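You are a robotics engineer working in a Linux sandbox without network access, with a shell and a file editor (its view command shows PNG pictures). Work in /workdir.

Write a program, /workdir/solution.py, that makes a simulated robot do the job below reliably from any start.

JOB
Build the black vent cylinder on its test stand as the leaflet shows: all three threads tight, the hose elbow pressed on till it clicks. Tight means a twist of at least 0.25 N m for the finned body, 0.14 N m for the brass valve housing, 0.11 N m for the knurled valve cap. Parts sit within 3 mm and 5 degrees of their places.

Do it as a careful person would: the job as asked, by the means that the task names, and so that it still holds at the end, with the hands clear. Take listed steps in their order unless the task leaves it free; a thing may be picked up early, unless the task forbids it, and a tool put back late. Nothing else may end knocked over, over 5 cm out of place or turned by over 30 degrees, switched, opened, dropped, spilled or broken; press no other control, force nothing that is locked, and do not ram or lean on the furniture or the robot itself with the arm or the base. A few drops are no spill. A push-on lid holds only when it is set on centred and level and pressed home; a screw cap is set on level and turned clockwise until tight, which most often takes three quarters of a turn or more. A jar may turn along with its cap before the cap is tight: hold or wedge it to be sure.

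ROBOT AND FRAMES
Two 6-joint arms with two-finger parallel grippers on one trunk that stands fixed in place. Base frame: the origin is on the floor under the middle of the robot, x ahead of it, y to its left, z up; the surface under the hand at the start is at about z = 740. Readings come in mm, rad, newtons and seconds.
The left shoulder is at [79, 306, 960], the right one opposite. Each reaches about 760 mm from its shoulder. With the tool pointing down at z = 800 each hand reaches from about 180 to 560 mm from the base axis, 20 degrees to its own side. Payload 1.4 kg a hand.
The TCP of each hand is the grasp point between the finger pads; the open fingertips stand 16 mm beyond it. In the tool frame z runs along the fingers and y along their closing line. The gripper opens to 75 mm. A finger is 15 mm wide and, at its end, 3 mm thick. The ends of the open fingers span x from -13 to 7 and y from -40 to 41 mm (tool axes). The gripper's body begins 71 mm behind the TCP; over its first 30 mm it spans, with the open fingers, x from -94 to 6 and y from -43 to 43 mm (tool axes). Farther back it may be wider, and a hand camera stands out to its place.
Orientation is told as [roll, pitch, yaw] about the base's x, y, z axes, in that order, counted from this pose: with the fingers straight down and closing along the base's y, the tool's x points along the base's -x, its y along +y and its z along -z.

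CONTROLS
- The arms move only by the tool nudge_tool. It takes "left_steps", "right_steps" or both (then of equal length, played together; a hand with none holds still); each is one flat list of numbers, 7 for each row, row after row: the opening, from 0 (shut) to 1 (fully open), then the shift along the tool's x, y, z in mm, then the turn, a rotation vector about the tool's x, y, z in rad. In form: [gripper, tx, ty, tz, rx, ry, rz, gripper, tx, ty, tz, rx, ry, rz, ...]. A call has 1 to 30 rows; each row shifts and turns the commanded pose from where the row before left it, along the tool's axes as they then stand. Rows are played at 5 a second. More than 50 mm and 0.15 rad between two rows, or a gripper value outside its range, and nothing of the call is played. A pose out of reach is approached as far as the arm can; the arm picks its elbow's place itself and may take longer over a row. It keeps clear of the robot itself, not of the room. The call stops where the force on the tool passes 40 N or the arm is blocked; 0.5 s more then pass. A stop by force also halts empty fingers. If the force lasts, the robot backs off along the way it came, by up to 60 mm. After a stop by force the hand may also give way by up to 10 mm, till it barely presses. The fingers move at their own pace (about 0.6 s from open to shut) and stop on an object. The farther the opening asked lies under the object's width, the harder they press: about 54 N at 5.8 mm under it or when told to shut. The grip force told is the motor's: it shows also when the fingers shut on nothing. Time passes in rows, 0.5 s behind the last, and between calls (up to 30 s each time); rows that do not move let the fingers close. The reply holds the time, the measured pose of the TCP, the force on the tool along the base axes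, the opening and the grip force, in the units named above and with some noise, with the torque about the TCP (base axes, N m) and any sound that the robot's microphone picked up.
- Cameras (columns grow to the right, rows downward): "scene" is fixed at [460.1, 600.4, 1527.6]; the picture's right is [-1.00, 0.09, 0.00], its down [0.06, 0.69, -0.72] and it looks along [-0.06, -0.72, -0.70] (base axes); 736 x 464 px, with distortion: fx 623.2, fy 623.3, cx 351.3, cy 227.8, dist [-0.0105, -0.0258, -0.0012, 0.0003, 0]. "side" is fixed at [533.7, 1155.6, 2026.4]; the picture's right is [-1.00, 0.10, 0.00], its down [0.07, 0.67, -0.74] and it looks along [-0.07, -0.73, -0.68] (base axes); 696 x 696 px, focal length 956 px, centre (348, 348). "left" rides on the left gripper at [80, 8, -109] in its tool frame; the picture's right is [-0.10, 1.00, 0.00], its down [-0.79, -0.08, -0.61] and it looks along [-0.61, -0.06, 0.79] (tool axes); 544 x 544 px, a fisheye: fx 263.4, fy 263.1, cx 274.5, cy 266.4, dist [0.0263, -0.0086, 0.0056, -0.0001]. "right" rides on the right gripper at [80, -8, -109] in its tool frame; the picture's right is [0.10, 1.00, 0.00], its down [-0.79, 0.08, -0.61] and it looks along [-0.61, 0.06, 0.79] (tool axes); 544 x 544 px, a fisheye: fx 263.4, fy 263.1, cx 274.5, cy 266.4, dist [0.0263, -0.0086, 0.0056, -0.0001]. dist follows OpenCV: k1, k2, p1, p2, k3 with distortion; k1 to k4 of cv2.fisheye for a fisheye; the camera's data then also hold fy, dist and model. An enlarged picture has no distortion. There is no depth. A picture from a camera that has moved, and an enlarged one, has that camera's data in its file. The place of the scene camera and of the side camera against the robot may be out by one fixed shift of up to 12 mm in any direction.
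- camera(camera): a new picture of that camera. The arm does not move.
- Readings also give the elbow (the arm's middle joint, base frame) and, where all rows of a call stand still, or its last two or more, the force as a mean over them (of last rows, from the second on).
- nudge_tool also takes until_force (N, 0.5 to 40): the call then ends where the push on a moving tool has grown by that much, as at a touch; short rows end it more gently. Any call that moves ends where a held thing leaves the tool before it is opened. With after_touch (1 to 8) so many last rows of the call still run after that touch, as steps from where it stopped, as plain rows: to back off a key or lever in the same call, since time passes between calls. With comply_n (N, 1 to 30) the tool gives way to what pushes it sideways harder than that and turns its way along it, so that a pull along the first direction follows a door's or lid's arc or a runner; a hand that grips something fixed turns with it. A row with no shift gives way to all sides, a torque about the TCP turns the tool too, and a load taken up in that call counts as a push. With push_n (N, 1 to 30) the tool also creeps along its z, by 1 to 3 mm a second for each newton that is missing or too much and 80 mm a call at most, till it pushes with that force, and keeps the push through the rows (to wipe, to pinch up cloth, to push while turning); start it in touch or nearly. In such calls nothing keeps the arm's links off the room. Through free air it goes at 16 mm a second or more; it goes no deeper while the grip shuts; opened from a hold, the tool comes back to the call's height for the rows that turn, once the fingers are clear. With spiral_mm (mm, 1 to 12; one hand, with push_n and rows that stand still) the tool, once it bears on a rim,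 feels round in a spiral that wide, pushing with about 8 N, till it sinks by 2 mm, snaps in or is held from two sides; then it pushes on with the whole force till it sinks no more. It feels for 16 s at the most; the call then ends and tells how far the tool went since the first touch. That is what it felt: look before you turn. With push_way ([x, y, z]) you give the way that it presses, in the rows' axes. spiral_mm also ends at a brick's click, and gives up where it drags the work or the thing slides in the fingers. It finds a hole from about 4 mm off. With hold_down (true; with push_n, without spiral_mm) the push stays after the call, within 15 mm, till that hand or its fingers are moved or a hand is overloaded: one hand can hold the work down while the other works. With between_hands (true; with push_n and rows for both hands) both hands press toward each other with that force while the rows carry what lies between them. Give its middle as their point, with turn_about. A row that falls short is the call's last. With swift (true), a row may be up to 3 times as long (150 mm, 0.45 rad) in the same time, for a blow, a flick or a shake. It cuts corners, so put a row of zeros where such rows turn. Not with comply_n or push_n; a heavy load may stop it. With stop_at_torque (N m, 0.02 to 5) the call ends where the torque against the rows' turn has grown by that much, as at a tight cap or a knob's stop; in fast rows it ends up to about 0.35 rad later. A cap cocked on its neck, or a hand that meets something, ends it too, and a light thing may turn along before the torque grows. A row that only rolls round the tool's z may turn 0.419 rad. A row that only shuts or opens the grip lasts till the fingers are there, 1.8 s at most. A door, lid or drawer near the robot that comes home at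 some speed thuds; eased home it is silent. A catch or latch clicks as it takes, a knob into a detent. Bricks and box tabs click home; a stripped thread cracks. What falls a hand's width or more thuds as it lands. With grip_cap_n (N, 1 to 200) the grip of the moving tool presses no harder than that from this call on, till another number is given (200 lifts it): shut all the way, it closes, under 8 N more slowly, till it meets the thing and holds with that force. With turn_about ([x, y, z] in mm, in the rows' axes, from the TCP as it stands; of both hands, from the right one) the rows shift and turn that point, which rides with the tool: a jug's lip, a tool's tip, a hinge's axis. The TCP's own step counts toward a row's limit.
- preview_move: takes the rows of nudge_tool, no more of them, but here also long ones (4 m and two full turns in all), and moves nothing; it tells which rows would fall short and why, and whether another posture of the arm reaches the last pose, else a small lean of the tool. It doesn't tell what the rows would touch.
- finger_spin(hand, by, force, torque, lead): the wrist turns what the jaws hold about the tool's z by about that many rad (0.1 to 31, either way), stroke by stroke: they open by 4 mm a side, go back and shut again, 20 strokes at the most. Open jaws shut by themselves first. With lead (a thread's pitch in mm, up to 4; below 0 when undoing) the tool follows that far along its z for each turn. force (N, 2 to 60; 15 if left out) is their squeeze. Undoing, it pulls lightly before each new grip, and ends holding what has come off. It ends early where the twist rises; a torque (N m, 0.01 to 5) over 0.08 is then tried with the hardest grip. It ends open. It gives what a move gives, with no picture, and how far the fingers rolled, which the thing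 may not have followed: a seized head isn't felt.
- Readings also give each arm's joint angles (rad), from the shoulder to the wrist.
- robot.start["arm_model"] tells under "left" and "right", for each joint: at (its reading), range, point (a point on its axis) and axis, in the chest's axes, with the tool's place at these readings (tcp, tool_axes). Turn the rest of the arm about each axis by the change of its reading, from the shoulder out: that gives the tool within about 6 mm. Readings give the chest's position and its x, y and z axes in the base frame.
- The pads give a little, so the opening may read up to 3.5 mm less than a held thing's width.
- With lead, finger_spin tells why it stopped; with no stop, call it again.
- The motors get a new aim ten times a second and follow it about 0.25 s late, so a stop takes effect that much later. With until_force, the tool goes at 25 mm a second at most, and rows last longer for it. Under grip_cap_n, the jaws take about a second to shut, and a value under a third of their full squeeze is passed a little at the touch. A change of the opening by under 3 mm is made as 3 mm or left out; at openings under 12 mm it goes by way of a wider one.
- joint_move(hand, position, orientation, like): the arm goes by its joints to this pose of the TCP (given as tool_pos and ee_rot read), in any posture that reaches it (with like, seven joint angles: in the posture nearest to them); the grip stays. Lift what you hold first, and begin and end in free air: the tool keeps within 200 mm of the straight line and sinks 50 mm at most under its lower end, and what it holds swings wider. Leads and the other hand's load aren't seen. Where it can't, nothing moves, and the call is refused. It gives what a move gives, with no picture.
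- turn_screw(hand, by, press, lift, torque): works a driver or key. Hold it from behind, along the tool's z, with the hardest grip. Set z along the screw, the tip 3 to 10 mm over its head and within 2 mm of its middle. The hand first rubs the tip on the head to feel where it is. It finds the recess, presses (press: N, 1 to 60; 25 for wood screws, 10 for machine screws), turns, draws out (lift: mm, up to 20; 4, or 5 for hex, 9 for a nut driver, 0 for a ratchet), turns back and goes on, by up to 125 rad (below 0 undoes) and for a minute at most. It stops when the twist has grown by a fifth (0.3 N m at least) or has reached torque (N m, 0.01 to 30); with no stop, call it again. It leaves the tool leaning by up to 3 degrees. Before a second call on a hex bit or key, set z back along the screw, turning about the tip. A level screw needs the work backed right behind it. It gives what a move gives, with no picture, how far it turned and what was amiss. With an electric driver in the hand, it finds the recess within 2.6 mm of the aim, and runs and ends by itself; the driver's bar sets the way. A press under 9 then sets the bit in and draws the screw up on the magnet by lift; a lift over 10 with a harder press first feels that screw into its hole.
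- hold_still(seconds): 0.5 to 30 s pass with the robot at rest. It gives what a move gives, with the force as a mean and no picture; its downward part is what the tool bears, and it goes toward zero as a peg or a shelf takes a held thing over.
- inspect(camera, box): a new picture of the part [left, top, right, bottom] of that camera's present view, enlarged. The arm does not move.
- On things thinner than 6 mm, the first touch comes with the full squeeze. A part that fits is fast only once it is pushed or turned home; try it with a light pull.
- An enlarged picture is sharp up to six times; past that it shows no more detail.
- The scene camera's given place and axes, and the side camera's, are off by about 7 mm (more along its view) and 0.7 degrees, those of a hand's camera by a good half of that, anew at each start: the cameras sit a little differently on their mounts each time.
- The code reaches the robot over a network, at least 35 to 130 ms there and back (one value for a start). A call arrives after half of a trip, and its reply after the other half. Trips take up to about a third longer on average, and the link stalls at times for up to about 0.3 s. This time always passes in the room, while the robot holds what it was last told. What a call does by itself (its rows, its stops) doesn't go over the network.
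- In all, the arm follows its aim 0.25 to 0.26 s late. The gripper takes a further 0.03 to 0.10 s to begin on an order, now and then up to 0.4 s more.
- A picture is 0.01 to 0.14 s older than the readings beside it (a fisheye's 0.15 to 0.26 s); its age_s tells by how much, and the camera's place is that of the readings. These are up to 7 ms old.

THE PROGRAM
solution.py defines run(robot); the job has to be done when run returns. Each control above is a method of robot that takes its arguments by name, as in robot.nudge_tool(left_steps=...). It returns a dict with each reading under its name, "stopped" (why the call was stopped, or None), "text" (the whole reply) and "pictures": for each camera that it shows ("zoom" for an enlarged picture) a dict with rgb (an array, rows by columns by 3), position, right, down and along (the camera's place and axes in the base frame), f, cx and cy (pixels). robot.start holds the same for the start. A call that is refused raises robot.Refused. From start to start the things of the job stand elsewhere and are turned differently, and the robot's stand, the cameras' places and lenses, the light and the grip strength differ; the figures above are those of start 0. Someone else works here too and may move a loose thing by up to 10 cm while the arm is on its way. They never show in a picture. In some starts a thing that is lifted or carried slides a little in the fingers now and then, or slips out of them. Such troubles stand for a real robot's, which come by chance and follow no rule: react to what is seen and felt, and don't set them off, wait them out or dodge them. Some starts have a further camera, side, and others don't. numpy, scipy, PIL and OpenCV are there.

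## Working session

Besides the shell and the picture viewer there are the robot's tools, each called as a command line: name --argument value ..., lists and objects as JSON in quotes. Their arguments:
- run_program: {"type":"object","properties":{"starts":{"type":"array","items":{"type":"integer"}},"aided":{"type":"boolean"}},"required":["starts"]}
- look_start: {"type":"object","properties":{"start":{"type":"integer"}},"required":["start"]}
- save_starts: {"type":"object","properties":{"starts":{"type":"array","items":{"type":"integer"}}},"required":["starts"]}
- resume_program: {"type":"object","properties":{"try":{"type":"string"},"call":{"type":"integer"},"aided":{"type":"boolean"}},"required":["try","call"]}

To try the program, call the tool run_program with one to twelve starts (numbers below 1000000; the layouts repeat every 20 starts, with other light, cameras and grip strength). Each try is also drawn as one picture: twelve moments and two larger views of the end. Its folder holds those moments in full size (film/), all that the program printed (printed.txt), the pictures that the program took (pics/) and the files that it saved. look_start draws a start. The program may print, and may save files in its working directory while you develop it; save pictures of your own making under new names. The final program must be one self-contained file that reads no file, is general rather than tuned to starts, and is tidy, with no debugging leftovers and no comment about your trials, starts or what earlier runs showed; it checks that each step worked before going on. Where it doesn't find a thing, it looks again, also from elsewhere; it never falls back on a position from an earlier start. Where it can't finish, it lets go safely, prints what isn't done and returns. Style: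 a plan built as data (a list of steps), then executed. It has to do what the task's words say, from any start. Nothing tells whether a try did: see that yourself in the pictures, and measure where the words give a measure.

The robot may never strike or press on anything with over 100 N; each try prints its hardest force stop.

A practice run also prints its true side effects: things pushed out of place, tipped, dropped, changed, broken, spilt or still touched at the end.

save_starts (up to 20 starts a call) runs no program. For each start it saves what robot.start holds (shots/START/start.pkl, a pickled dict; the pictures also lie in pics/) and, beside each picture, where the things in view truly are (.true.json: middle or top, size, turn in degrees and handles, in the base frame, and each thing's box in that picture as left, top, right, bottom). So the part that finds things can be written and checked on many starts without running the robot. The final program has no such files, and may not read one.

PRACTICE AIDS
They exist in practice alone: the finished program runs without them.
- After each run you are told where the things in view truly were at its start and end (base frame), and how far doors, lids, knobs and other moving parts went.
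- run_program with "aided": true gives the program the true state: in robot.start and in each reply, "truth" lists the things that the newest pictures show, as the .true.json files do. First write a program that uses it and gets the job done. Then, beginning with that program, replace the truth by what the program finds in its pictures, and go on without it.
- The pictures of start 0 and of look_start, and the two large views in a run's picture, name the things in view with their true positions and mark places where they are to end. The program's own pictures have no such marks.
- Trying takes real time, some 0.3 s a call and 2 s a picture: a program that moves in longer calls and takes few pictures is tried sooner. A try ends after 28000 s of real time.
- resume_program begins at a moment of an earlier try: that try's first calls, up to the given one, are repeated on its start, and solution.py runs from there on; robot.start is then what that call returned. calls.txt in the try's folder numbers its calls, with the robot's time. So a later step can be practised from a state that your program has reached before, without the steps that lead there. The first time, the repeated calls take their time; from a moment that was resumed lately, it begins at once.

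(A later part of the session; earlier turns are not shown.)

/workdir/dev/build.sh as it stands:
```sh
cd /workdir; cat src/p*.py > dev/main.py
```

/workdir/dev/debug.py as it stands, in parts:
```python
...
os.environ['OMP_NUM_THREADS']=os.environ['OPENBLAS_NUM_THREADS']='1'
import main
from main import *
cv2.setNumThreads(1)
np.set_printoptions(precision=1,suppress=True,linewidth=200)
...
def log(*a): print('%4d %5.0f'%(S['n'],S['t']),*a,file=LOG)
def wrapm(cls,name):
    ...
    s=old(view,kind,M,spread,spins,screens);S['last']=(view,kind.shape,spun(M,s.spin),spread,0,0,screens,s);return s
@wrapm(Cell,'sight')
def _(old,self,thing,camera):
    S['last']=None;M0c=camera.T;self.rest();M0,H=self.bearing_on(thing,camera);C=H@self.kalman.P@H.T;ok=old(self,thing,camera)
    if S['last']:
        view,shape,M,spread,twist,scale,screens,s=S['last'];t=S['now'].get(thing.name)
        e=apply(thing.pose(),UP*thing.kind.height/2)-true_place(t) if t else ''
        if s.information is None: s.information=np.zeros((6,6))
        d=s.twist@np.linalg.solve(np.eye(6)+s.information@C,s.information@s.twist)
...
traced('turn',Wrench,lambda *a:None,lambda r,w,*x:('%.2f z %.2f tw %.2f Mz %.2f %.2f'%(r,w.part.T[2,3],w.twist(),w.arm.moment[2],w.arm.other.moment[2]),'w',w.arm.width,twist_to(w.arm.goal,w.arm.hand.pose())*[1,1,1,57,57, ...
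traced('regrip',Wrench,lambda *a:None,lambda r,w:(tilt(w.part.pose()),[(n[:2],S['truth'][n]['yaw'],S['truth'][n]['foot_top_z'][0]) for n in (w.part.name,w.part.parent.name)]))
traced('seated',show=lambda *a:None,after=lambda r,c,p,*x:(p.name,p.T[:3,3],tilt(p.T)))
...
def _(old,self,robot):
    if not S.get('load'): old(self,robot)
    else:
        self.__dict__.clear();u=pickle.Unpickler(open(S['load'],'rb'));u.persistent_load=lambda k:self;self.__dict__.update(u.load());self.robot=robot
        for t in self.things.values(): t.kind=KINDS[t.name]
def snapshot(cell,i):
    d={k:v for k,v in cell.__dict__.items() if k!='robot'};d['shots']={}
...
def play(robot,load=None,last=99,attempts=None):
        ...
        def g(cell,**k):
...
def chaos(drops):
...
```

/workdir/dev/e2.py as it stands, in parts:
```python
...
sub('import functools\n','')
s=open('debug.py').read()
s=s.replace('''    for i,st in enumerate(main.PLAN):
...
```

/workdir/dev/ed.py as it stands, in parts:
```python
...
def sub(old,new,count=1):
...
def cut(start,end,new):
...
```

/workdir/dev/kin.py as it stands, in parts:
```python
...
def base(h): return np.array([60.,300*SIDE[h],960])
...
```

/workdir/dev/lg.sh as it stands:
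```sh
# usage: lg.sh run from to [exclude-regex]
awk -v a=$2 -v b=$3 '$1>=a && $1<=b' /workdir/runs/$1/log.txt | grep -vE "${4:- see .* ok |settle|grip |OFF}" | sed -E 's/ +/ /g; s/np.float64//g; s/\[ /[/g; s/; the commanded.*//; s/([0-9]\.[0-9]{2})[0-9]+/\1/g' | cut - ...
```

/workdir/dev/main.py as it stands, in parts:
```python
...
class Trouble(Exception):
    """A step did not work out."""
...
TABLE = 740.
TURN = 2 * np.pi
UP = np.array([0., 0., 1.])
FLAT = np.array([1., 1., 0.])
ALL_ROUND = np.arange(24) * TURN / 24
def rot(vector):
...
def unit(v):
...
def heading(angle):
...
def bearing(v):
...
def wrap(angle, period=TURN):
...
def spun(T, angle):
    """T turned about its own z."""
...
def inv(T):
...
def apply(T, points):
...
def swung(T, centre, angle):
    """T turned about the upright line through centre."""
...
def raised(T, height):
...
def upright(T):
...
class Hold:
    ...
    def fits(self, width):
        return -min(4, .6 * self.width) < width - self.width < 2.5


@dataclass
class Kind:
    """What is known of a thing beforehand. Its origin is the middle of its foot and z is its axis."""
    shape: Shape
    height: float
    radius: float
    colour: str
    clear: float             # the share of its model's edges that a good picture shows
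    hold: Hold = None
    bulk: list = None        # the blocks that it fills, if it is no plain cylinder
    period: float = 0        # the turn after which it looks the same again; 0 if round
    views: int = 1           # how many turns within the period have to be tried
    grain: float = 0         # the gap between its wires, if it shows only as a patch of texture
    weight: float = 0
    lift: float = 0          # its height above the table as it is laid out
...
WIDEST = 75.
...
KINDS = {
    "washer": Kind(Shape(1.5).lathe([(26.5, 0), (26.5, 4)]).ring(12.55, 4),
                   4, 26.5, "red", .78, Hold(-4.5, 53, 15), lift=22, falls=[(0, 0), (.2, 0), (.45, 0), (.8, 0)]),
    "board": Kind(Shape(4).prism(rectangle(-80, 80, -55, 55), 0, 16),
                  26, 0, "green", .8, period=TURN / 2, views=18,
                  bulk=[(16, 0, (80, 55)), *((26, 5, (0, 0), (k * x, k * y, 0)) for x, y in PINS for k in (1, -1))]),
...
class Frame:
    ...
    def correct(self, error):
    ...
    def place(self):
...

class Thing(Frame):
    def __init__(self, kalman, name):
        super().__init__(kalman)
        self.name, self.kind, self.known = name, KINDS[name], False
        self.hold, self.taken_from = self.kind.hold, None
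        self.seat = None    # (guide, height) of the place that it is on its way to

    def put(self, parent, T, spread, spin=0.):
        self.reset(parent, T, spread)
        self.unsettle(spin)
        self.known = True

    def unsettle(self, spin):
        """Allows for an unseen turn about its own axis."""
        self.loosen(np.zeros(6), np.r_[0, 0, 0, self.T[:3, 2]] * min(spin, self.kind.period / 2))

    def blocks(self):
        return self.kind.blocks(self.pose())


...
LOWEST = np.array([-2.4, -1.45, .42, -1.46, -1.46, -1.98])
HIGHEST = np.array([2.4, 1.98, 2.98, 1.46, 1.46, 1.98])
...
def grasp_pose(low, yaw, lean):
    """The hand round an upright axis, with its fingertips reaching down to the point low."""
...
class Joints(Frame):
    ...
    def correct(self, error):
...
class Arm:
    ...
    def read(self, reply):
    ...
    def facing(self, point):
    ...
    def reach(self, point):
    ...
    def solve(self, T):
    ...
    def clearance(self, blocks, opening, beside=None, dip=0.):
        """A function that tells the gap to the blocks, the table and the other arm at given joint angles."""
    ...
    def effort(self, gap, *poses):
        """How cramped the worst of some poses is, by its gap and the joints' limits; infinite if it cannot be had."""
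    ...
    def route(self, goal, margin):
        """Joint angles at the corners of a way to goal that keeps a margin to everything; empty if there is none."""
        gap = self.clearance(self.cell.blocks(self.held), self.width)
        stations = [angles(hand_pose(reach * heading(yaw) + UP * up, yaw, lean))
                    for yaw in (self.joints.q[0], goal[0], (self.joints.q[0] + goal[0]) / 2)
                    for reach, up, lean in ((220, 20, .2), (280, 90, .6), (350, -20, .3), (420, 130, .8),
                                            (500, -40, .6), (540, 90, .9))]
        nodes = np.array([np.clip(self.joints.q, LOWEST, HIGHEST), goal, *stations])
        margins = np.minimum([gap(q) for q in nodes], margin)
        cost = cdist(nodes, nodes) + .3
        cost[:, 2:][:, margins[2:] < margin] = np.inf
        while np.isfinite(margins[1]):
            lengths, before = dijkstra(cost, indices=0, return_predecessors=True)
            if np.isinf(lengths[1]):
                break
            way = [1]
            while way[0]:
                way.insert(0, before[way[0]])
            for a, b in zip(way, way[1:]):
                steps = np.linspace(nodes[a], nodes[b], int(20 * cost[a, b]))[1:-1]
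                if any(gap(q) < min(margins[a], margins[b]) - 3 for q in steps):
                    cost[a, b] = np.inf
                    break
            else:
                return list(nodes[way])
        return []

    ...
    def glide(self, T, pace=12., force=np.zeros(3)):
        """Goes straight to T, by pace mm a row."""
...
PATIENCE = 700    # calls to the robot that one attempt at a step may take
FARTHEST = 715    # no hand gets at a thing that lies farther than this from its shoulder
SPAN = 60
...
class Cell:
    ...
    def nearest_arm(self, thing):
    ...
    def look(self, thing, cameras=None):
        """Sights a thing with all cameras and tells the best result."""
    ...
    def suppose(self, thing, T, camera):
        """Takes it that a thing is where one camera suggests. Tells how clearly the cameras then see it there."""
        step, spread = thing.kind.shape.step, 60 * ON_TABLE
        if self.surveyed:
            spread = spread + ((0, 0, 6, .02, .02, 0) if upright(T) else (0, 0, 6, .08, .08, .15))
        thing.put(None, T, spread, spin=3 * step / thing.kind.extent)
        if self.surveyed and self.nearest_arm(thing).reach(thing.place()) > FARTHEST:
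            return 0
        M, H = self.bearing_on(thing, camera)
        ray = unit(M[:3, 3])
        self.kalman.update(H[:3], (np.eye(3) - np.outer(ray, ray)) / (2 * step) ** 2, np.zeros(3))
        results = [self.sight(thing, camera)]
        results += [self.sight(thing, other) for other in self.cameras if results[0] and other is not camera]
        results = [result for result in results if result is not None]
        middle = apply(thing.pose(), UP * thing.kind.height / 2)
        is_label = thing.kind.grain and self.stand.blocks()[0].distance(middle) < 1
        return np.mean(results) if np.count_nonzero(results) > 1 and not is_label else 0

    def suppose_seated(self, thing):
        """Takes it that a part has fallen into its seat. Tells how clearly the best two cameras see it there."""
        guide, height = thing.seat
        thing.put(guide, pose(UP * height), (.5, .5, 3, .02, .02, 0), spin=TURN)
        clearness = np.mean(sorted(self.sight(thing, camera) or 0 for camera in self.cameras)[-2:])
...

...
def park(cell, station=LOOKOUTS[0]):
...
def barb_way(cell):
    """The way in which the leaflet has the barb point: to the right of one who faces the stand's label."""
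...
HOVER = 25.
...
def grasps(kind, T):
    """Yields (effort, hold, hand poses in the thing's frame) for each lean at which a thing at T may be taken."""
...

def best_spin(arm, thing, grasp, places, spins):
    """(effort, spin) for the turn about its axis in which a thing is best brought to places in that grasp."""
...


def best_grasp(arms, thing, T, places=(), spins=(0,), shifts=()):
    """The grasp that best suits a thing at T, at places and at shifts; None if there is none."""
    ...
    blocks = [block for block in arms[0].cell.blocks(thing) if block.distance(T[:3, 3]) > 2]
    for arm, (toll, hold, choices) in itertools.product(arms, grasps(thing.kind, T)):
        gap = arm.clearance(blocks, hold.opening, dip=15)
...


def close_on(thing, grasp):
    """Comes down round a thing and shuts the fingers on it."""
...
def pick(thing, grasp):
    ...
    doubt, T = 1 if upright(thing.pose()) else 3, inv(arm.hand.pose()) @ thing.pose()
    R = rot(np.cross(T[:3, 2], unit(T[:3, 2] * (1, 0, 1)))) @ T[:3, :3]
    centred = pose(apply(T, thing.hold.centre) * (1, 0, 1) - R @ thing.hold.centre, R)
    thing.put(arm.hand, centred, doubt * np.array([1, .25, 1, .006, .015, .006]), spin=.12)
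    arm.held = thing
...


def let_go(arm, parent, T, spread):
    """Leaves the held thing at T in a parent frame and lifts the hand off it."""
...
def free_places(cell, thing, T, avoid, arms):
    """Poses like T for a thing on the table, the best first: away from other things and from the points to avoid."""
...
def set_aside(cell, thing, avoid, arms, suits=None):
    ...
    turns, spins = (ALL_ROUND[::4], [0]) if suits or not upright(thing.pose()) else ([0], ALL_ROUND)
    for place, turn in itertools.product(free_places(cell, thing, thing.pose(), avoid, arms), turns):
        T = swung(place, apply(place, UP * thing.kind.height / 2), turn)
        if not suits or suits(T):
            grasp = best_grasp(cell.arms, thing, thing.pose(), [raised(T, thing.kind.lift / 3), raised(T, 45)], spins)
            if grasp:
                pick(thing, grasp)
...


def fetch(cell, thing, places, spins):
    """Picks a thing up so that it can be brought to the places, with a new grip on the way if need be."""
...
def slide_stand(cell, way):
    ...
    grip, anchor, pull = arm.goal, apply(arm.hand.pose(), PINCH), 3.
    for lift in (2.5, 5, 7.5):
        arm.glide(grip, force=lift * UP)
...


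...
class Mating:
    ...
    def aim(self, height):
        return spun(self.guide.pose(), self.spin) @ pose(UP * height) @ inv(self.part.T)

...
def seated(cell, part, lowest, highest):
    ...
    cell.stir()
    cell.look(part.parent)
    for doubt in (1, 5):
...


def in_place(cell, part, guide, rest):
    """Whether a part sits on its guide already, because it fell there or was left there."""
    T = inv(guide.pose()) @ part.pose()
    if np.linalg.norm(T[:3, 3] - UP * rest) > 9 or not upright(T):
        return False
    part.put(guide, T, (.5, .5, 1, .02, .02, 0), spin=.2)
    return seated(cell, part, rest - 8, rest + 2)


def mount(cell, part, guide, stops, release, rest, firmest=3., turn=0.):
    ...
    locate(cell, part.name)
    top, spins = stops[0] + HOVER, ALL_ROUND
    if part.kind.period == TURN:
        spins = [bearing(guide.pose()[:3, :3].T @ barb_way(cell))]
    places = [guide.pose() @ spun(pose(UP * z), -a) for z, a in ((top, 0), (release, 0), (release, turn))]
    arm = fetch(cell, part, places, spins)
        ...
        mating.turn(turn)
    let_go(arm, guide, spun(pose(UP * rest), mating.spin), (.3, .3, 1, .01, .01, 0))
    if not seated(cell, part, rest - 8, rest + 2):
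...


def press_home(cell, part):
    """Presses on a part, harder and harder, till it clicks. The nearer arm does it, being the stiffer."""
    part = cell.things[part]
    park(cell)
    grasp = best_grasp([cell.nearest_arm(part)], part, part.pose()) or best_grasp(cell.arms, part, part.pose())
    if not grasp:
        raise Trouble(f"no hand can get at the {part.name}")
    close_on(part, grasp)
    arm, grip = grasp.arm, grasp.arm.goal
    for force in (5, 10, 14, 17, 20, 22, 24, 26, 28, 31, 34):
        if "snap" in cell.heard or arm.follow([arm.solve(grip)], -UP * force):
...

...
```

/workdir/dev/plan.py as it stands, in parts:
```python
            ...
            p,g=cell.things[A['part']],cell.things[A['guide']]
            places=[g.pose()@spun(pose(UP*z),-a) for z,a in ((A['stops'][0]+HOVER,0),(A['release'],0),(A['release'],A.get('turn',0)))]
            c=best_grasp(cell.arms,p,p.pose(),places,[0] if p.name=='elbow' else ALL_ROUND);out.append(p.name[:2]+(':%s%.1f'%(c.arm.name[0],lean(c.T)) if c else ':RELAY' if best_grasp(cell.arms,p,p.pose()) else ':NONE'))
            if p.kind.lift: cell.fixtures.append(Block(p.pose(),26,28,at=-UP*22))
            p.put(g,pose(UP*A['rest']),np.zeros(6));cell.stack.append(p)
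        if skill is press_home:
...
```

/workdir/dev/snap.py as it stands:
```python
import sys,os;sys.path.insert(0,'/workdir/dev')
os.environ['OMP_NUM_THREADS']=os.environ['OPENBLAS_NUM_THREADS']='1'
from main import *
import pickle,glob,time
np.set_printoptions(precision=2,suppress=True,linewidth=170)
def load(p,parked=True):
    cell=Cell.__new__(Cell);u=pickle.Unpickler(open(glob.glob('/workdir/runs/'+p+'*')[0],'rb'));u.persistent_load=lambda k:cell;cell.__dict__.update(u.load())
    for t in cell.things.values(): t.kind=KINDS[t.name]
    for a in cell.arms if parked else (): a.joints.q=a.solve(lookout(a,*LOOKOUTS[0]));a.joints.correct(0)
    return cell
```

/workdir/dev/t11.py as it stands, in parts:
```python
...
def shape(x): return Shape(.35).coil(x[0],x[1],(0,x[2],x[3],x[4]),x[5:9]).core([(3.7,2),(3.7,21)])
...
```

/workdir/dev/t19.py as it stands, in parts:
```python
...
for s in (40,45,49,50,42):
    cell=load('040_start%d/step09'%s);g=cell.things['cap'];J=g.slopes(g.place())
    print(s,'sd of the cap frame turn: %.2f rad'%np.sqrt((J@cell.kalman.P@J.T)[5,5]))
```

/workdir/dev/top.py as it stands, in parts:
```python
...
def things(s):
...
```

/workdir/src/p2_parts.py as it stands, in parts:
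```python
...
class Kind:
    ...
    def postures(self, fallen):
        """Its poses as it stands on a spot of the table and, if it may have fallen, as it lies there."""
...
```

View /tmp/m.png

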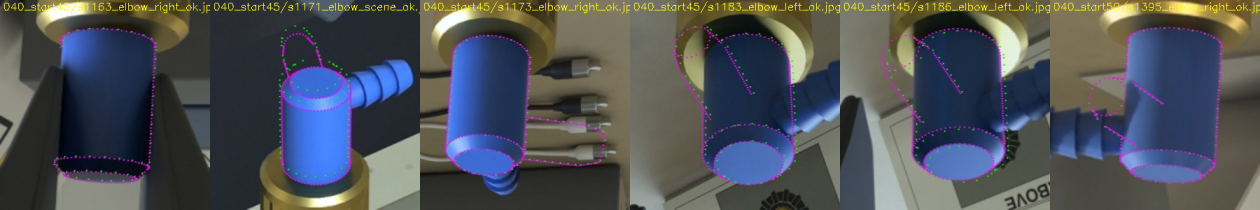

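```bash
cd /workdir/dev; cp -r ../src ../tmp/src_040; python - <<'EOF'
from ed import *
sub('''class Thing(Frame):
''','''class Axis:
    """The frame of an upright thing less its turn, which the part that rests on it need not share."""

    def __init__(self, thing):
        self.thing = thing

    def pose(self):
        T = self.thing.pose()
        return spun(T, -bearing(T[:3, 0]))

    def slopes(self, point):
        T = self.thing.pose()
        shifts, turns = np.split(self.thing.slopes(T[:3, 3]), 2)
        tilts = turns - np.outer(T[:3, 2], T[:3, 2] @ turns)
        return np.vstack([shifts + np.cross(tilts.T, point - T[:3, 3]).T, tilts])


class Thing(Frame):
''')
sub('''        self.hold, self.taken_from = self.kind.hold, None
''','''        self.axis, self.hold, self.taken_from = Axis(self), self.kind.hold, None
''')
sub('thing.put(guide, pose(UP * height), (.5, .5, 3, .02, .02, 0), spin=TURN)','thing.put(guide.axis, pose(UP * height), (.7, .7, 3, .06, .06, 0), spin=TURN)')
sub('spun(self.guide.pose(), self.spin)','spun(self.guide.axis.pose(), self.spin)')
sub('cell.look(part.parent)','cell.look(part.parent.thing)')
sub('T = inv(guide.pose()) @ part.pose()','T = inv(guide.axis.pose()) @ part.pose()')
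sub('part.put(guide, T,','part.put(guide.axis, T,')
sub('''    top, spins = stops[0] + HOVER, ALL_ROUND
    if part.kind.period == TURN:
        spins = [bearing(guide.pose()[:3, :3].T @ barb_way(cell))]
    places = [guide.pose() @ spun''','''    top, spins = stops[0] + HOVER, [bearing(barb_way(cell))] if part.kind.period == TURN else ALL_ROUND
    places = [guide.axis.pose() @ spun''')
sub('let_go(arm, guide, spun','let_go(arm, guide.axis, spun')
sub('''        nodes = np.array([np.clip(self.joints.q, LOWEST, HIGHEST), goal, *stations])
''','''        stations += [np.clip(q + (turn, -rise, 0, rise / 2, 0, 0), LOWEST + .05, HIGHEST - .05)
                     for q in (self.joints.q, goal) for turn in (-.35, 0, .35) for rise in (.1, .4, .75)]
        nodes = np.array([np.clip(self.joints.q, LOWEST, HIGHEST), goal, *stations])
''')
s=open('debug.py').read()
s=s.replace("w.part.parent.name","w.part.parent.thing.name")
s=s.replace("""        for t in self.things.values(): t.kind=KINDS[t.name]
""","""        upgrade(self)
""").replace("import main\n","import main\nfrom snap import upgrade\n",1)
open('debug.py','w').write(s)
s=open('snap.py').read()
s=s.replace("    for t in cell.things.values(): t.kind=KINDS[t.name]\n","    upgrade(cell)\n")
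s+='''def upgrade(cell):
    for t in cell.things.values():
        t.kind=KINDS[t.name]
        if not hasattr(t,'axis'): t.axis=Axis(t)
    for t in cell.stack:
        if isinstance(t.parent,Thing):
            D=inv(t.parent.axis.pose())@t.parent.pose();t.T=D@t.T;t.parent=t.parent.axis;K=np.kron(np.eye(2),D[:3,:3]);P=cell.kalman.P
            P[t.states]=K@P[t.states];P[:,t.states]=P[:,t.states]@K.T
'''
open('snap.py','w').write(s)
s=open('plan.py').read().replace("p.put(g,","p.put(g.axis,").replace("g.pose()@spun","g.axis.pose()@spun").replace("[0] if p.name=='elbow'","[bearing(cell.stand.pose()[:3,0])] if p.name=='elbow'").replace("p.put(g.axis,pose(UP*A['rest']),","p.put(g.axis,spun(pose(UP*A['rest']),bearing(cell.stand.pose()[:3,0])),")
open('plan.py','w').write(s)
EOF
sh build.sh; cd ..; cat > dev/t20.py <<'EOF'
from snap import *
rng=np.random.default_rng(0);n=bad=0;tm=0
for s in (40,42,43,44,45,46,48,49,50,52,54):
  for k in range(12):
    cell=load('040_start%d/step09'%s);p,g=cell.things['elbow'],cell.things['cap']
    p.T=spun(pose(cell.stand.place()+rng.uniform(95,330)*heading(rng.uniform(0,7))),rng.uniform(0,7))
    if p.T[0,3]<230: continue
    spins=[rng.uniform(0,7)];places=[g.axis.pose()@pose(UP*z) for z in (59,28.5)]
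    c=best_grasp(cell.arms,p,p.pose(),places,spins)
    if not c: continue
    arm=c.arm;arm.width=c.hold.opening;t0=time.time()
    goal=arm.solve(raised(p.pose()@c.T,43));a=arm.route(goal,22) or arm.route(goal,12)
    arm.joints.q=arm.solve(raised(p.pose()@c.T,45));arm.joints.correct(0);p.put(arm.hand,inv(c.T),np.zeros(6));arm.held=p;arm.width=15
    goal=arm.solve(spun(places[0],spins[0])@c.T);b=arm.route(goal,22) or arm.route(goal,12);n+=1;tm=max(tm,time.time()-t0)
    if not(a and b): bad+=1;print(s,k,len(a),len(b),arm.joints.q,goal)
print(n,bad,tm)
EOF
python dev/t20.py; python dev/t18.py | tail -9 | cut -c40-
```

```text
61 0 0.6887242794036865
3  0.01] 31 3 3
2  0.03] 31 3 3
3 -1.72] 24 3 3
4 -0.  ] 31 3 3
3  0.01] 31 3 3
3 -1.73] 29 3 3
5 -0.02] 31 3 3
4 -0.  ] 31 3 3
3  0.01] 31 3 3
```

```bash
cd /workdir; ls runs/040_start53 | grep step; sh dev/lg.sh 040_start53 790 850 " see .* ok |grip |OFF"; echo; grep -n -B12 "blocked" runs/040_start44/log.txt | grep -v " see " | head -16| sed -E 's/ +/ /g' | cut -c1-170
```

```text
step00_0.pkl
step01_321.pkl
step02_374.pkl
step03_480.pkl
step04_567.pkl
step05_802.pkl
 802 569 < seated body [0.1 -0.1 62.4] [-0.1 -0.3]
 802 569 >> mount housing cpu 75
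 811 579 >> close_on ('right', 'housing', 'lean 0.70 r 631 w 26')
 815 587 see housing right NO q=0.02 sh=1.00 d2=0 w2=0 [-0.6 0.1 0.1 -0. -0. 0.1] err [-58.1 -53.4 6.9]
 816 587 see housing scene NO q=0.01 sh=0.98 d2=0 w2=0 [-0.3 0.3 -0.2 0. 0. 0. ] err [-58.1 -53.4 6.9]
 817 587 see housing side NO q=0.01 sh=0.74 d2=0 w2=0 [-0.6 -0. -0.1 -0. 0. -0. ] err [-58.1 -53.4 6.9]
 818 587 see housing left NO q=0.06 sh=1.00 d2=1 w2=0 [0.8 1.1 1.2 -0.1 0. -0.1] err [-58.1 -53.4 6.9]
 819 587 see housing right NO q=0.02 sh=1.00 d2=0 w2=0 [-0.5 0.2 0.2 -0. -0. 0.1] err [-58.1 -53.4 6.9]
 819 587 TROUBLE in close_on the housing is no longer where it was
 819 587 TROUBLE in pick the housing is no longer where it was
 819 587 TROUBLE in mount the housing is no longer where it was
 819 587 >> recover 
 824 598 >> mount housing cpu 77

190- 222 127 >> slide_stand (array([ 677.9, -103.6, 740. ]), array([ 497.9, -123.6, 740. ]))
191- 222 127 >> close_on ('right', 'stand', 'lean 0.85 r 649 w 39')
193- 228 140 settle right 2 [ 1.7 -1.3 0.5 -0.1 0. -0.2]
195- 234 146 settle right 4 [ 0.7 0.1 2.3 -0.1 -0. -0. ]
197- 237 148 settle right 1 [-0.3 0.6 0.1 0.1 -0.2 0. ]
198- 238 149 grip right 38.9
199- 239 150 OFF right [-15.1 -0. -18. -1. 3.4 0.1] q [ 0.3 1.1 1.1 0.1 -0.2 -0.2] sag [ -8 21 -28 14 -1 -4] F [-11.5 -3.2 -1.2]
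200- 240 151 OFF right [-26.6 -4.3 -41.2 -2.1 7.2 -0.1] q [ 0.3 1.1 1.1 0.1 -0.2 -0.2] sag [ -8 21 -28 14 -1 -4] F [-5.8 -0.7 -4.5]
201: 241 153 ! stopped in row 2 (right hand): the arm was blocked; the commanded pose is now the measured one []
202: 241 153 TEXT stopped in row 2 (right hand): the arm was blocked; the commanded pose is now the measured one
203: 241 153 TROUBLE in slide_stand the right arm was stopped: stopped in row 2 (right hand): the arm was blocked; the commanded pose is now the measured one
204: 241 153 TROUBLE in site_stand the right arm was stopped: stopped in row 2 (right hand): the arm was blocked; the commanded pose is now the measured one
```

View /workdir/runs/040_start53/film.png

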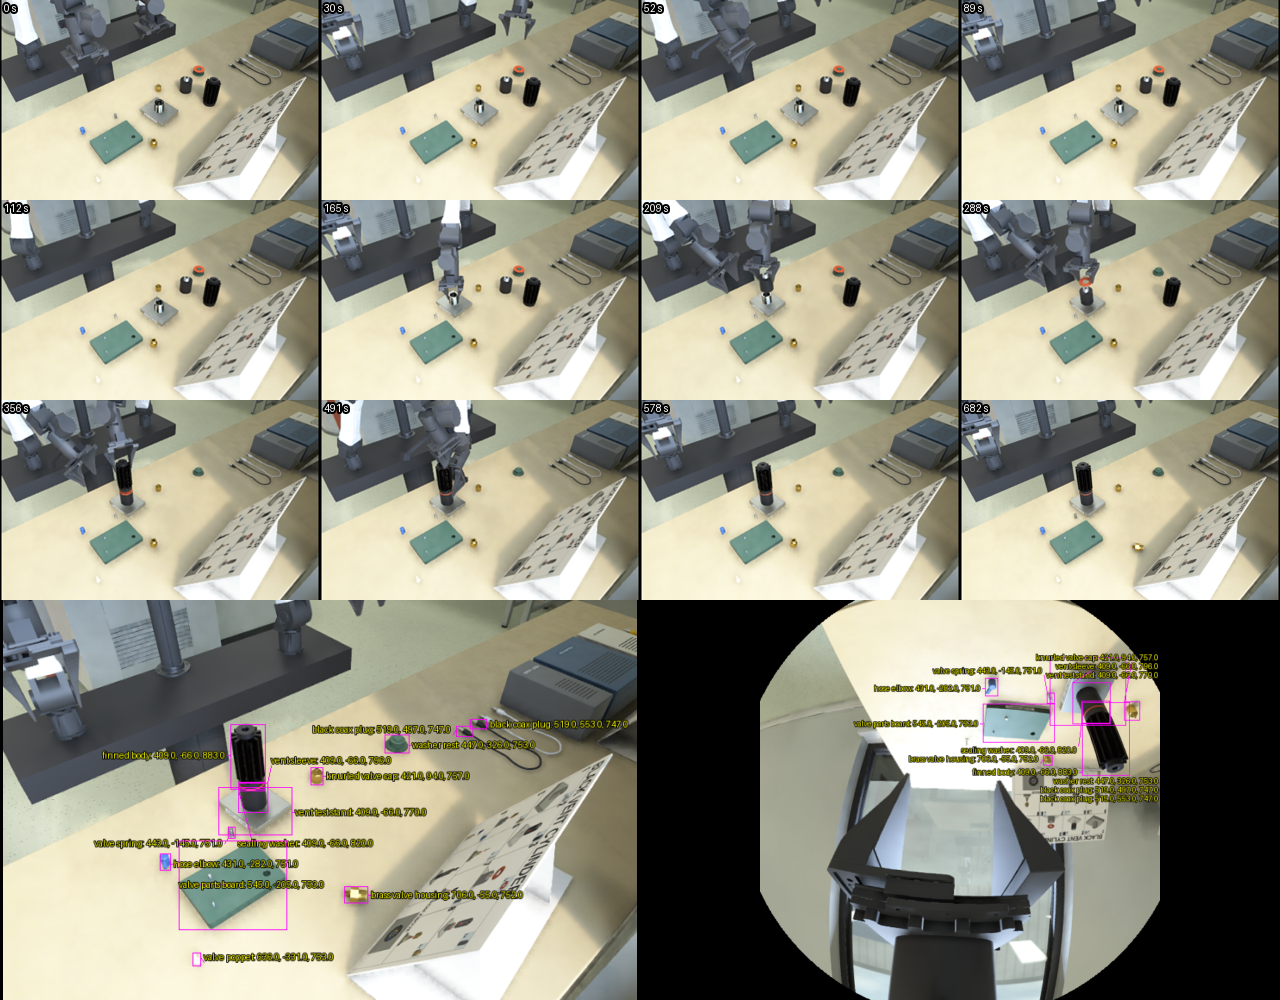

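```bash
cd /workdir; grep -E "FIND housing|housing .* ok" runs/040_start53/log.txt | tail -8 | cut -c1-150; cat > dev/t21.py <<'EOF'
from snap import *
cell=load('040_start53/step05');p,g=cell.things['housing'],cell.things['body'];arm=cell.arms[1]
print(cell.things['leaflet'].pose()[:2],p.place(),arm.base.place())
post=p.kind.postures(True)[5:]
for at in ((712,-53),(700,-58),(680,-64),(660,-70),(620,-90)):
  print(at,'%.0f'%arm.reach(np.array([*at,740])),end=' ')
  for P in post:
    p.T=pose((*at,740))@P;c=best_grasp(cell.arms,p,p.pose());print('%.1f'%np.arccos(-(p.T@c.T)[2,2]) if c else ' - ',end=' ')
  print()
EOF
python dev/t21.py
```

```text
 849   599     see housing side  ok q=0.70 sh=1.00 d2=0 w2=0 [ 0.3  1.3  0.9  0.2  0.3 -0.4] err [ 4.8  6.2 -0.5]
 850   599     see housing left  ok q=0.65 sh=1.00 d2=2 w2=1 [ 2.1 -0.4  0.4  0.6  0.2 -0. ] err [ 4.6  6.6 -0.8]
 851   599     see housing right ok q=0.67 sh=1.00 d2=1 w2=1 [-0.9 -0.2  0.6  0.3  0.3 -0.5] err [ 4.7  6.4 -1. ]
 851   599 FIND housing True [697.  -61.7 751.1] [ 0.7  0.7 -0. ] err [ 4.7  6.4 -1. ] cpu 2.7
 855   618     see housing right ok q=0.66 sh=1.00 d2=1 w2=0 [-0.3 -0.6 -0.4  0.3  0.2 -0.3] err [ 4.1  6.1 -1.1]
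 862   633     see housing right ok q=0.67 sh=1.00 d2=0 w2=0 [-0.  -0.   0.4  0.3  0.1 -0.3] err [ 4.1  6.  -1.2]
 869   649     see housing right ok q=0.66 sh=1.00 d2=0 w2=0 [ 0.1  0.2  0.1  0.1  0.2 -0.2] err [ 4.3  6.1 -1.2]
 876   665     see housing right ok q=0.66 sh=1.00 d2=2 w2=0 [ 0.  -0.7 -0.4  0.2  0.1 -0.2] err [ 3.4  5.9 -1.3]
[[  0.16   0.99   0.   868.97]
 [ -0.99   0.16   0.    66.95]] [ 648.3 -108.2  740. ] [  47.24 -302.3   955.89]
(712, -53) 710  -   -   -   -   -   -   -   -   -   -   -   -   -   -   -   -   -   -   -   -   -   -   -   -  
(700, -58) 697  -   -  0.9  -   -   -   -   -   -   -   -   -   -   -  0.9  -   -   -   -   -   -   -   -   -  
(680, -64) 676 0.9 0.9 0.8 0.8  -   -   -   -   -   -   -  0.9 0.9 0.9 0.8 0.8  -   -   -   -   -   -   -  0.9 
(660, -70) 655 0.8 0.8 0.8 0.8 0.8  -   -   -   -   -   -  0.8 0.8 0.8 0.8 0.8 0.8  -   -   -   -  0.9 0.9 0.8 
(620, -90) 611 0.6 0.6 0.6 0.7 0.7 0.7  -  0.9 0.9 0.9 0.9 0.7 0.7 0.6 0.6 0.7 0.7 0.7  -  0.9 0.9 0.9 0.9 0.7 
```

```bash
cd /workdir/dev; python - <<'EOF'
from ed import *
sub('''        return -min(4, .6 * self.width) < width - self.width < 2.5
''','''        return -min(4, .6 * self.width) < width - self.width < 2.5

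    def settled(self, T):
        """The pose in the hand's frame into which the closing fingers push a thing from T."""
        R = rot(np.cross(T[:3, 2], unit(T[:3, 2] * (1, 0, 1)))) @ T[:3, :3]
        return pose(apply(T, self.centre) * (1, 0, 1) - R @ self.centre, R)


class Snatch(Hold):
    """A makeshift hold on whatever bit of a thing the fingers can get at."""

    def fits(self, width):
        return width > 1.5

    def settled(self, T):
        return T
''')
sub('''    R = rot(np.cross(T[:3, 2], unit(T[:3, 2] * (1, 0, 1)))) @ T[:3, :3]
    centred = pose(apply(T, thing.hold.centre) * (1, 0, 1) - R @ thing.hold.centre, R)
    thing.put(arm.hand, centred, doubt''','''    thing.put(arm.hand, thing.hold.settled(T), doubt''')
sub('''def best_spin(arm, thing''','''def snatches(kind, T):
    """Like grasps, for a fallen thing that lies too far or too awkwardly for any of those."""
    points = apply(T, kind.shape.points)
    for yaw, depth in itertools.product(ALL_ROUND, (2, 8, kind.height / 2)):
        ahead, aside, height = (points @ rot(UP * yaw)).T
        near = aside[ahead < ahead.min() + depth + 10]
        if np.ptp(near) < WIDEST - 8 and depth < .6 * np.ptp(ahead):
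            low = rot(UP * yaw) @ (ahead.min() + depth, near.min() + np.ptp(near) / 2,
                                   max(height.min() - .5, height.mean() - 10, TABLE - .5))
            yield (10 / depth, Snatch(kind.hold.low, np.ptp(near), kind.hold.squeeze / 3),
                   [inv(T) @ grasp_pose(low, yaw, lean) for lean in (.2, .5, .7, .8, .9, 1.)])


def best_spin(arm, thing''')
sub('def best_grasp(arms, thing, T, places=(), spins=(0,), shifts=()):','def best_grasp(arms, thing, T, places=(), spins=(0,), shifts=(), ways=grasps):')
sub('itertools.product(arms, grasps(thing.kind, T))','itertools.product(arms, ways(thing.kind, T))')
sub('''    for place, turn in itertools.product(free_places(cell, thing, thing.pose(), avoid, arms), turns):
''','''    ways = grasps if upright(thing.pose()) or best_grasp(cell.arms, thing, thing.pose()) else snatches
    for place, turn in itertools.product(free_places(cell, thing, thing.pose(), avoid, arms), turns):
''')
sub('''            grasp = best_grasp(cell.arms, thing, thing.pose(), [raised(T, thing.kind.lift / 3), raised(T, 45)], spins)
''','''            places = [raised(T, thing.kind.lift / 3), raised(T, 45)]
            grasp = best_grasp(cell.arms, thing, thing.pose(), places, spins, ways=ways)
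''')
sub('''        if self.surveyed and self.nearest_arm(thing).reach(thing.place()) > FARTHEST:''','''        if self.surveyed and self.nearest_arm(thing).reach(apply(T, thing.kind.shape.points)).min() > FARTHEST:''')
sub('for lift in (2.5, 5, 7.5):','for lift in (1.5, 3, 4.5, 6, 7, 8):')
sub('''    """Presses on a part, harder and harder, till it clicks. The nearer arm does it, being the stiffer."""
    part = cell.things[part]
    park(cell)
    grasp = best_grasp([cell.nearest_arm(part)], part, part.pose()) or best_grasp(cell.arms, part, part.pose())
    if not grasp:
        raise Trouble(f"no hand can get at the {part.name}")
    close_on(part, grasp)
    arm, grip = grasp.arm, grasp.arm.goal
''','''    """Trues up the barb and presses harder and harder till the click. The nearer arm is the stiffer for that."""
    part = cell.things[part]
    park(cell)
    way = bearing(barb_way(cell))
    trued = spun(part.axis.pose(), way)
    for places, arms in itertools.product(([trued], []), ([cell.nearest_arm(part)], cell.arms)):
        grasp = best_grasp(arms, part, part.pose(), places)
        if grasp:
            break
    else:
        raise Trouble(f"no hand can get at the {part.name}")
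    close_on(part, grasp)
    arm, turn = grasp.arm, wrap(way - bearing(part.pose()[:3, 0])) * len(places)
    grip, part.T = swung(arm.goal, part.place(), turn), spun(part.T, turn)
    arm.glide(grip)
''')
s=open('debug.py').read()
s+='''
@wrapm(Cell,'sight')
def _(old,self,thing,camera):
    r=old(self,thing,camera)
    if r and thing.name=='elbow' and 'elbow' in S['now'] and thing.place()[2]>900: log('    spin %.1f true %.1f'%(np.degrees(bearing(thing.pose()[:3,0])),S['now']['elbow']['yaw']))
    return r
'''
open('debug.py','w').write(s)
EOF
sh build.sh; cd ..; cat > dev/t21.py <<'EOF'
from snap import *
import main
cell=load('040_start53/step05');p,g=cell.things['housing'],cell.things['body'];arm=cell.arms[1]
post=p.kind.postures(True)[5:]
class Done(Exception): pass
def pick(t,c): raise Done('%s%.1f'%(type(c.hold).__name__[0],np.arccos(-(p.T@c.T)[2,2])))
main.pick=pick
places=[g.axis.pose()@spun(pose(UP*z),-a) for z,a in ((148,0),(118,0),(118,1))]
for at in ((720,-50),(711,-49),(690,-64),(620,-90)):
  print(at,'%.0f'%arm.reach(np.array([*at,740])),end=' ');t0=time.time()
  for P in post[1::2]:
    p.T=pose((*at,740))@P
    try: fetch(cell,p,places,ALL_ROUND)
    except Done as e: print(e,end=' ')
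    except Trouble: print(' -  ',end=' ')
  print('%.0fs'%(time.time()-t0))
EOF
python dev/t21.py
```

```text
(720, -50) 719  -    -    -    -    -    -    -    -    -    -    -    -   159s
(711, -49) 710 S0.9  -    -    -   S0.9 S0.9 S0.9  -    -    -   S0.9 S0.9 105s
(690, -64) 686 H0.9 S0.9 S0.9 S0.9 S0.8 H0.9 H0.9 S0.9 S0.9 S0.9 S0.9 H0.9 24s
(620, -90) 611 H0.7 H0.6 H0.7 H0.9 H0.9 H0.9 H0.7 H0.6 H0.7 H0.9 H0.8 H0.9 18s
```

```bash
cd /workdir; cat > dev/t22.py <<'EOF'
from snap import *
cell=load('040_start53/step05');p=cell.things['housing'];arm=cell.arms[1]
post=p.kind.postures(True)[5:];p.T=pose((711,-49,740))@post[3]
pts=apply(p.T,p.kind.shape.points);print(arm.reach(pts).min(),best_grasp(cell.arms,p,p.T,ways=snatches) is not None)
yaw=arm.facing(p.place());gap=arm.clearance([],30,dip=15)
for lean in (.8,.85,.9,.93,.96,1.,1.05):
    for z in (0,3,6,9,12,20):
        ok=[r for r in range(640,740) if np.isfinite(arm.effort(gap,*[grasp_pose(arm.base.place()*FLAT+r*heading(yaw)+UP*(740+z+h),yaw,lean) for h in (0,52)]))]
        print('%4d'%max(ok,default=0),end='')
    print('  lean',lean)
print(arm.joints.offsets)
import pickle;print([j['range'] for j in pickle.load(open('shots/0/start.pkl','rb'))['arm_model']['right']['joints']])
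EOF
python dev/t22.py
```

```text
690.7557283098189 False
 678 678 678 677 677 676  lean 0.8
 689 689 689 688 688 687  lean 0.85
 699 699 699 699 698 698  lean 0.9
 705 705 705 705 704 704  lean 0.93
   0   0 711 710 710 710  lean 0.96
   0   0   0   0 718 717  lean 1.0
   0   0   0   0   0 726  lean 1.05
[ 0.01  0.01 -0.02 -0.06  0.    0.06]Traceback (most recent call last):
  File "/workdir/dev/t22.py", line 12, in <module>
    import pickle;print([j['range'] for j in pickle.load(open('shots/0/start.pkl','rb'))['arm_model']['right']['joints']])
                                             ~~~~~~~~~~~~~~~~~~~~~~~~~~~~~~~~~~~~~~~~~~~~~~~~~~~~~~~~~~~~~~~~~^^^^^^^^^^
KeyError: 'joints'
```

```bash
cd /workdir/dev; python - <<'EOF'
from ed import *
cut('def snatches(kind, T):','def best_spin','''def snatches(kind, T):
    """Like grasps, for a fallen thing that lies too far or too awkwardly for any of those."""
    points = apply(T, kind.shape.points)
    for yaw, (depth, under) in itertools.product(ALL_ROUND, ((2, 2), (8, 2), (2, 10), (8, 10), (kind.height / 2, 10))):
        ahead, aside, height = (points @ rot(UP * yaw)).T
        near = aside[ahead < ahead.min() + depth + 10]
        if np.ptp(near) < WIDEST - 8 and depth < .6 * np.ptp(ahead):
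            low = rot(UP * yaw) @ (ahead.min() + depth, near.min() + np.ptp(near) / 2,
                                   max(height.mean() - under, height.min(), TABLE))
            yield (10 / depth + 5 / under, Snatch(kind.hold.low, np.ptp(near), kind.hold.squeeze / 3),
                   [inv(T) @ grasp_pose(low, yaw, lean) for lean in (.2, .5, .7, .85, .92, .96, 1.)])


''')
sub('FARTHEST = 715','FARTHEST = 720')
EOF
sh build.sh; cd ..; sed -i 's/((720,-50),(711,-49),(690,-64),(620,-90))/((711,-49),)/' dev/t21.py; python dev/t21.py
```

```text
(711, -49) 710 S0.9 S0.9 S1.0 S1.0 S1.0 S1.0 S0.9 S0.9 S0.9 S1.0 S1.0 S1.0 29s
```

```bash
cd /workdir; sh dev/build.sh; cat > solution.py <<'EOF'
import sys;sys.path.insert(0,'/workdir/dev')
from debug import *
def run(robot):
    s=int(os.getcwd().split('start')[-1]);S['cap']=2000
    drops={118:dict(sleeve='top',washer='lift',body='lift',housing='top',poppet='top'),105:dict(housing='travel',poppet='travel',spring='travel',cap='travel',elbow='top')}.get(s)
    if drops: chaos(drops)
    play(robot)
EOF
cd tmp && python -c "
import sys;sys.path.insert(0,'/workdir');import solution"; cd ..; timeout 500 python dev/plan.py 0 3 15 16 17 19
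```

```text
0 r 464 387 | sl:l0.3 wa:l0.6 bo:r0.7 [r0.2 3.2 -0.6] ho:r0.3 [r0.2 2.8 -0.6] po:r0.4 sp:r0.4 ca:r0.3 [r0.3 2.4 -0.6] el:r0.5 P0.5/16 4s
3 MOVE housing drag 240 ('r', '0.8') r 554 420 | sl:r0.3 wa:r0.4 bo:l0.8 [r0.2 2.8 -0.0] ho:r0.3 [r0.2 2.2 -0.0] po:r0.4 sp:r0.4 ca:r0.4 [r0.4 2.0 -0.0] el:RELAY P0.5/16 5s
15 MOVE sleeve MOVE poppet drag 240 ('l', '0.8') r 419 537 | sl:l0.3 wa:l0.3 bo:l0.4 [l0.2 2.8 -0.0] ho:l0.6 [l0.2 2.2 -0.0] po:l0.4 sp:r0.7 ca:l0.4 [l0.3 2.0 -0.0] el:r0.8 P0.5/16 5s
16 drag 120 ('r', '0.3') r 463 445 | sl:l0.8 wa:l0.3 bo:l0.3 [r0.3 2.4 0.6] ho:l0.4 [r0.4 1.4 0.6] po:r0.4 sp:l0.5 ca:l0.5 [r0.4 1.6 0.6] el:r0.5 P0.5/16 5s
17 drag 60 ('l', '0.3') r 442 566 | sl:l0.1 wa:l0.3 bo:l0.3 [l0.3 2.4 -0.5] ho:l0.5 [l0.4 2.0 -0.0] po:r0.8 sp:l0.8 ca:r0.9 [l0.4 2.0 -0.0] el:RELAY P0.5/16 5s
19 drag 80 ('r', '0.3') r 560 421 | sl:r0.3 wa:r0.3 bo:r0.3 [r0.2 2.8 -0.0] ho:r0.3 [r0.2 2.2 -0.0] po:r0.4 sp:r0.4 ca:r0.4 [r0.4 2.0 -0.0] el:r0.8 P0.5/32 6s
```

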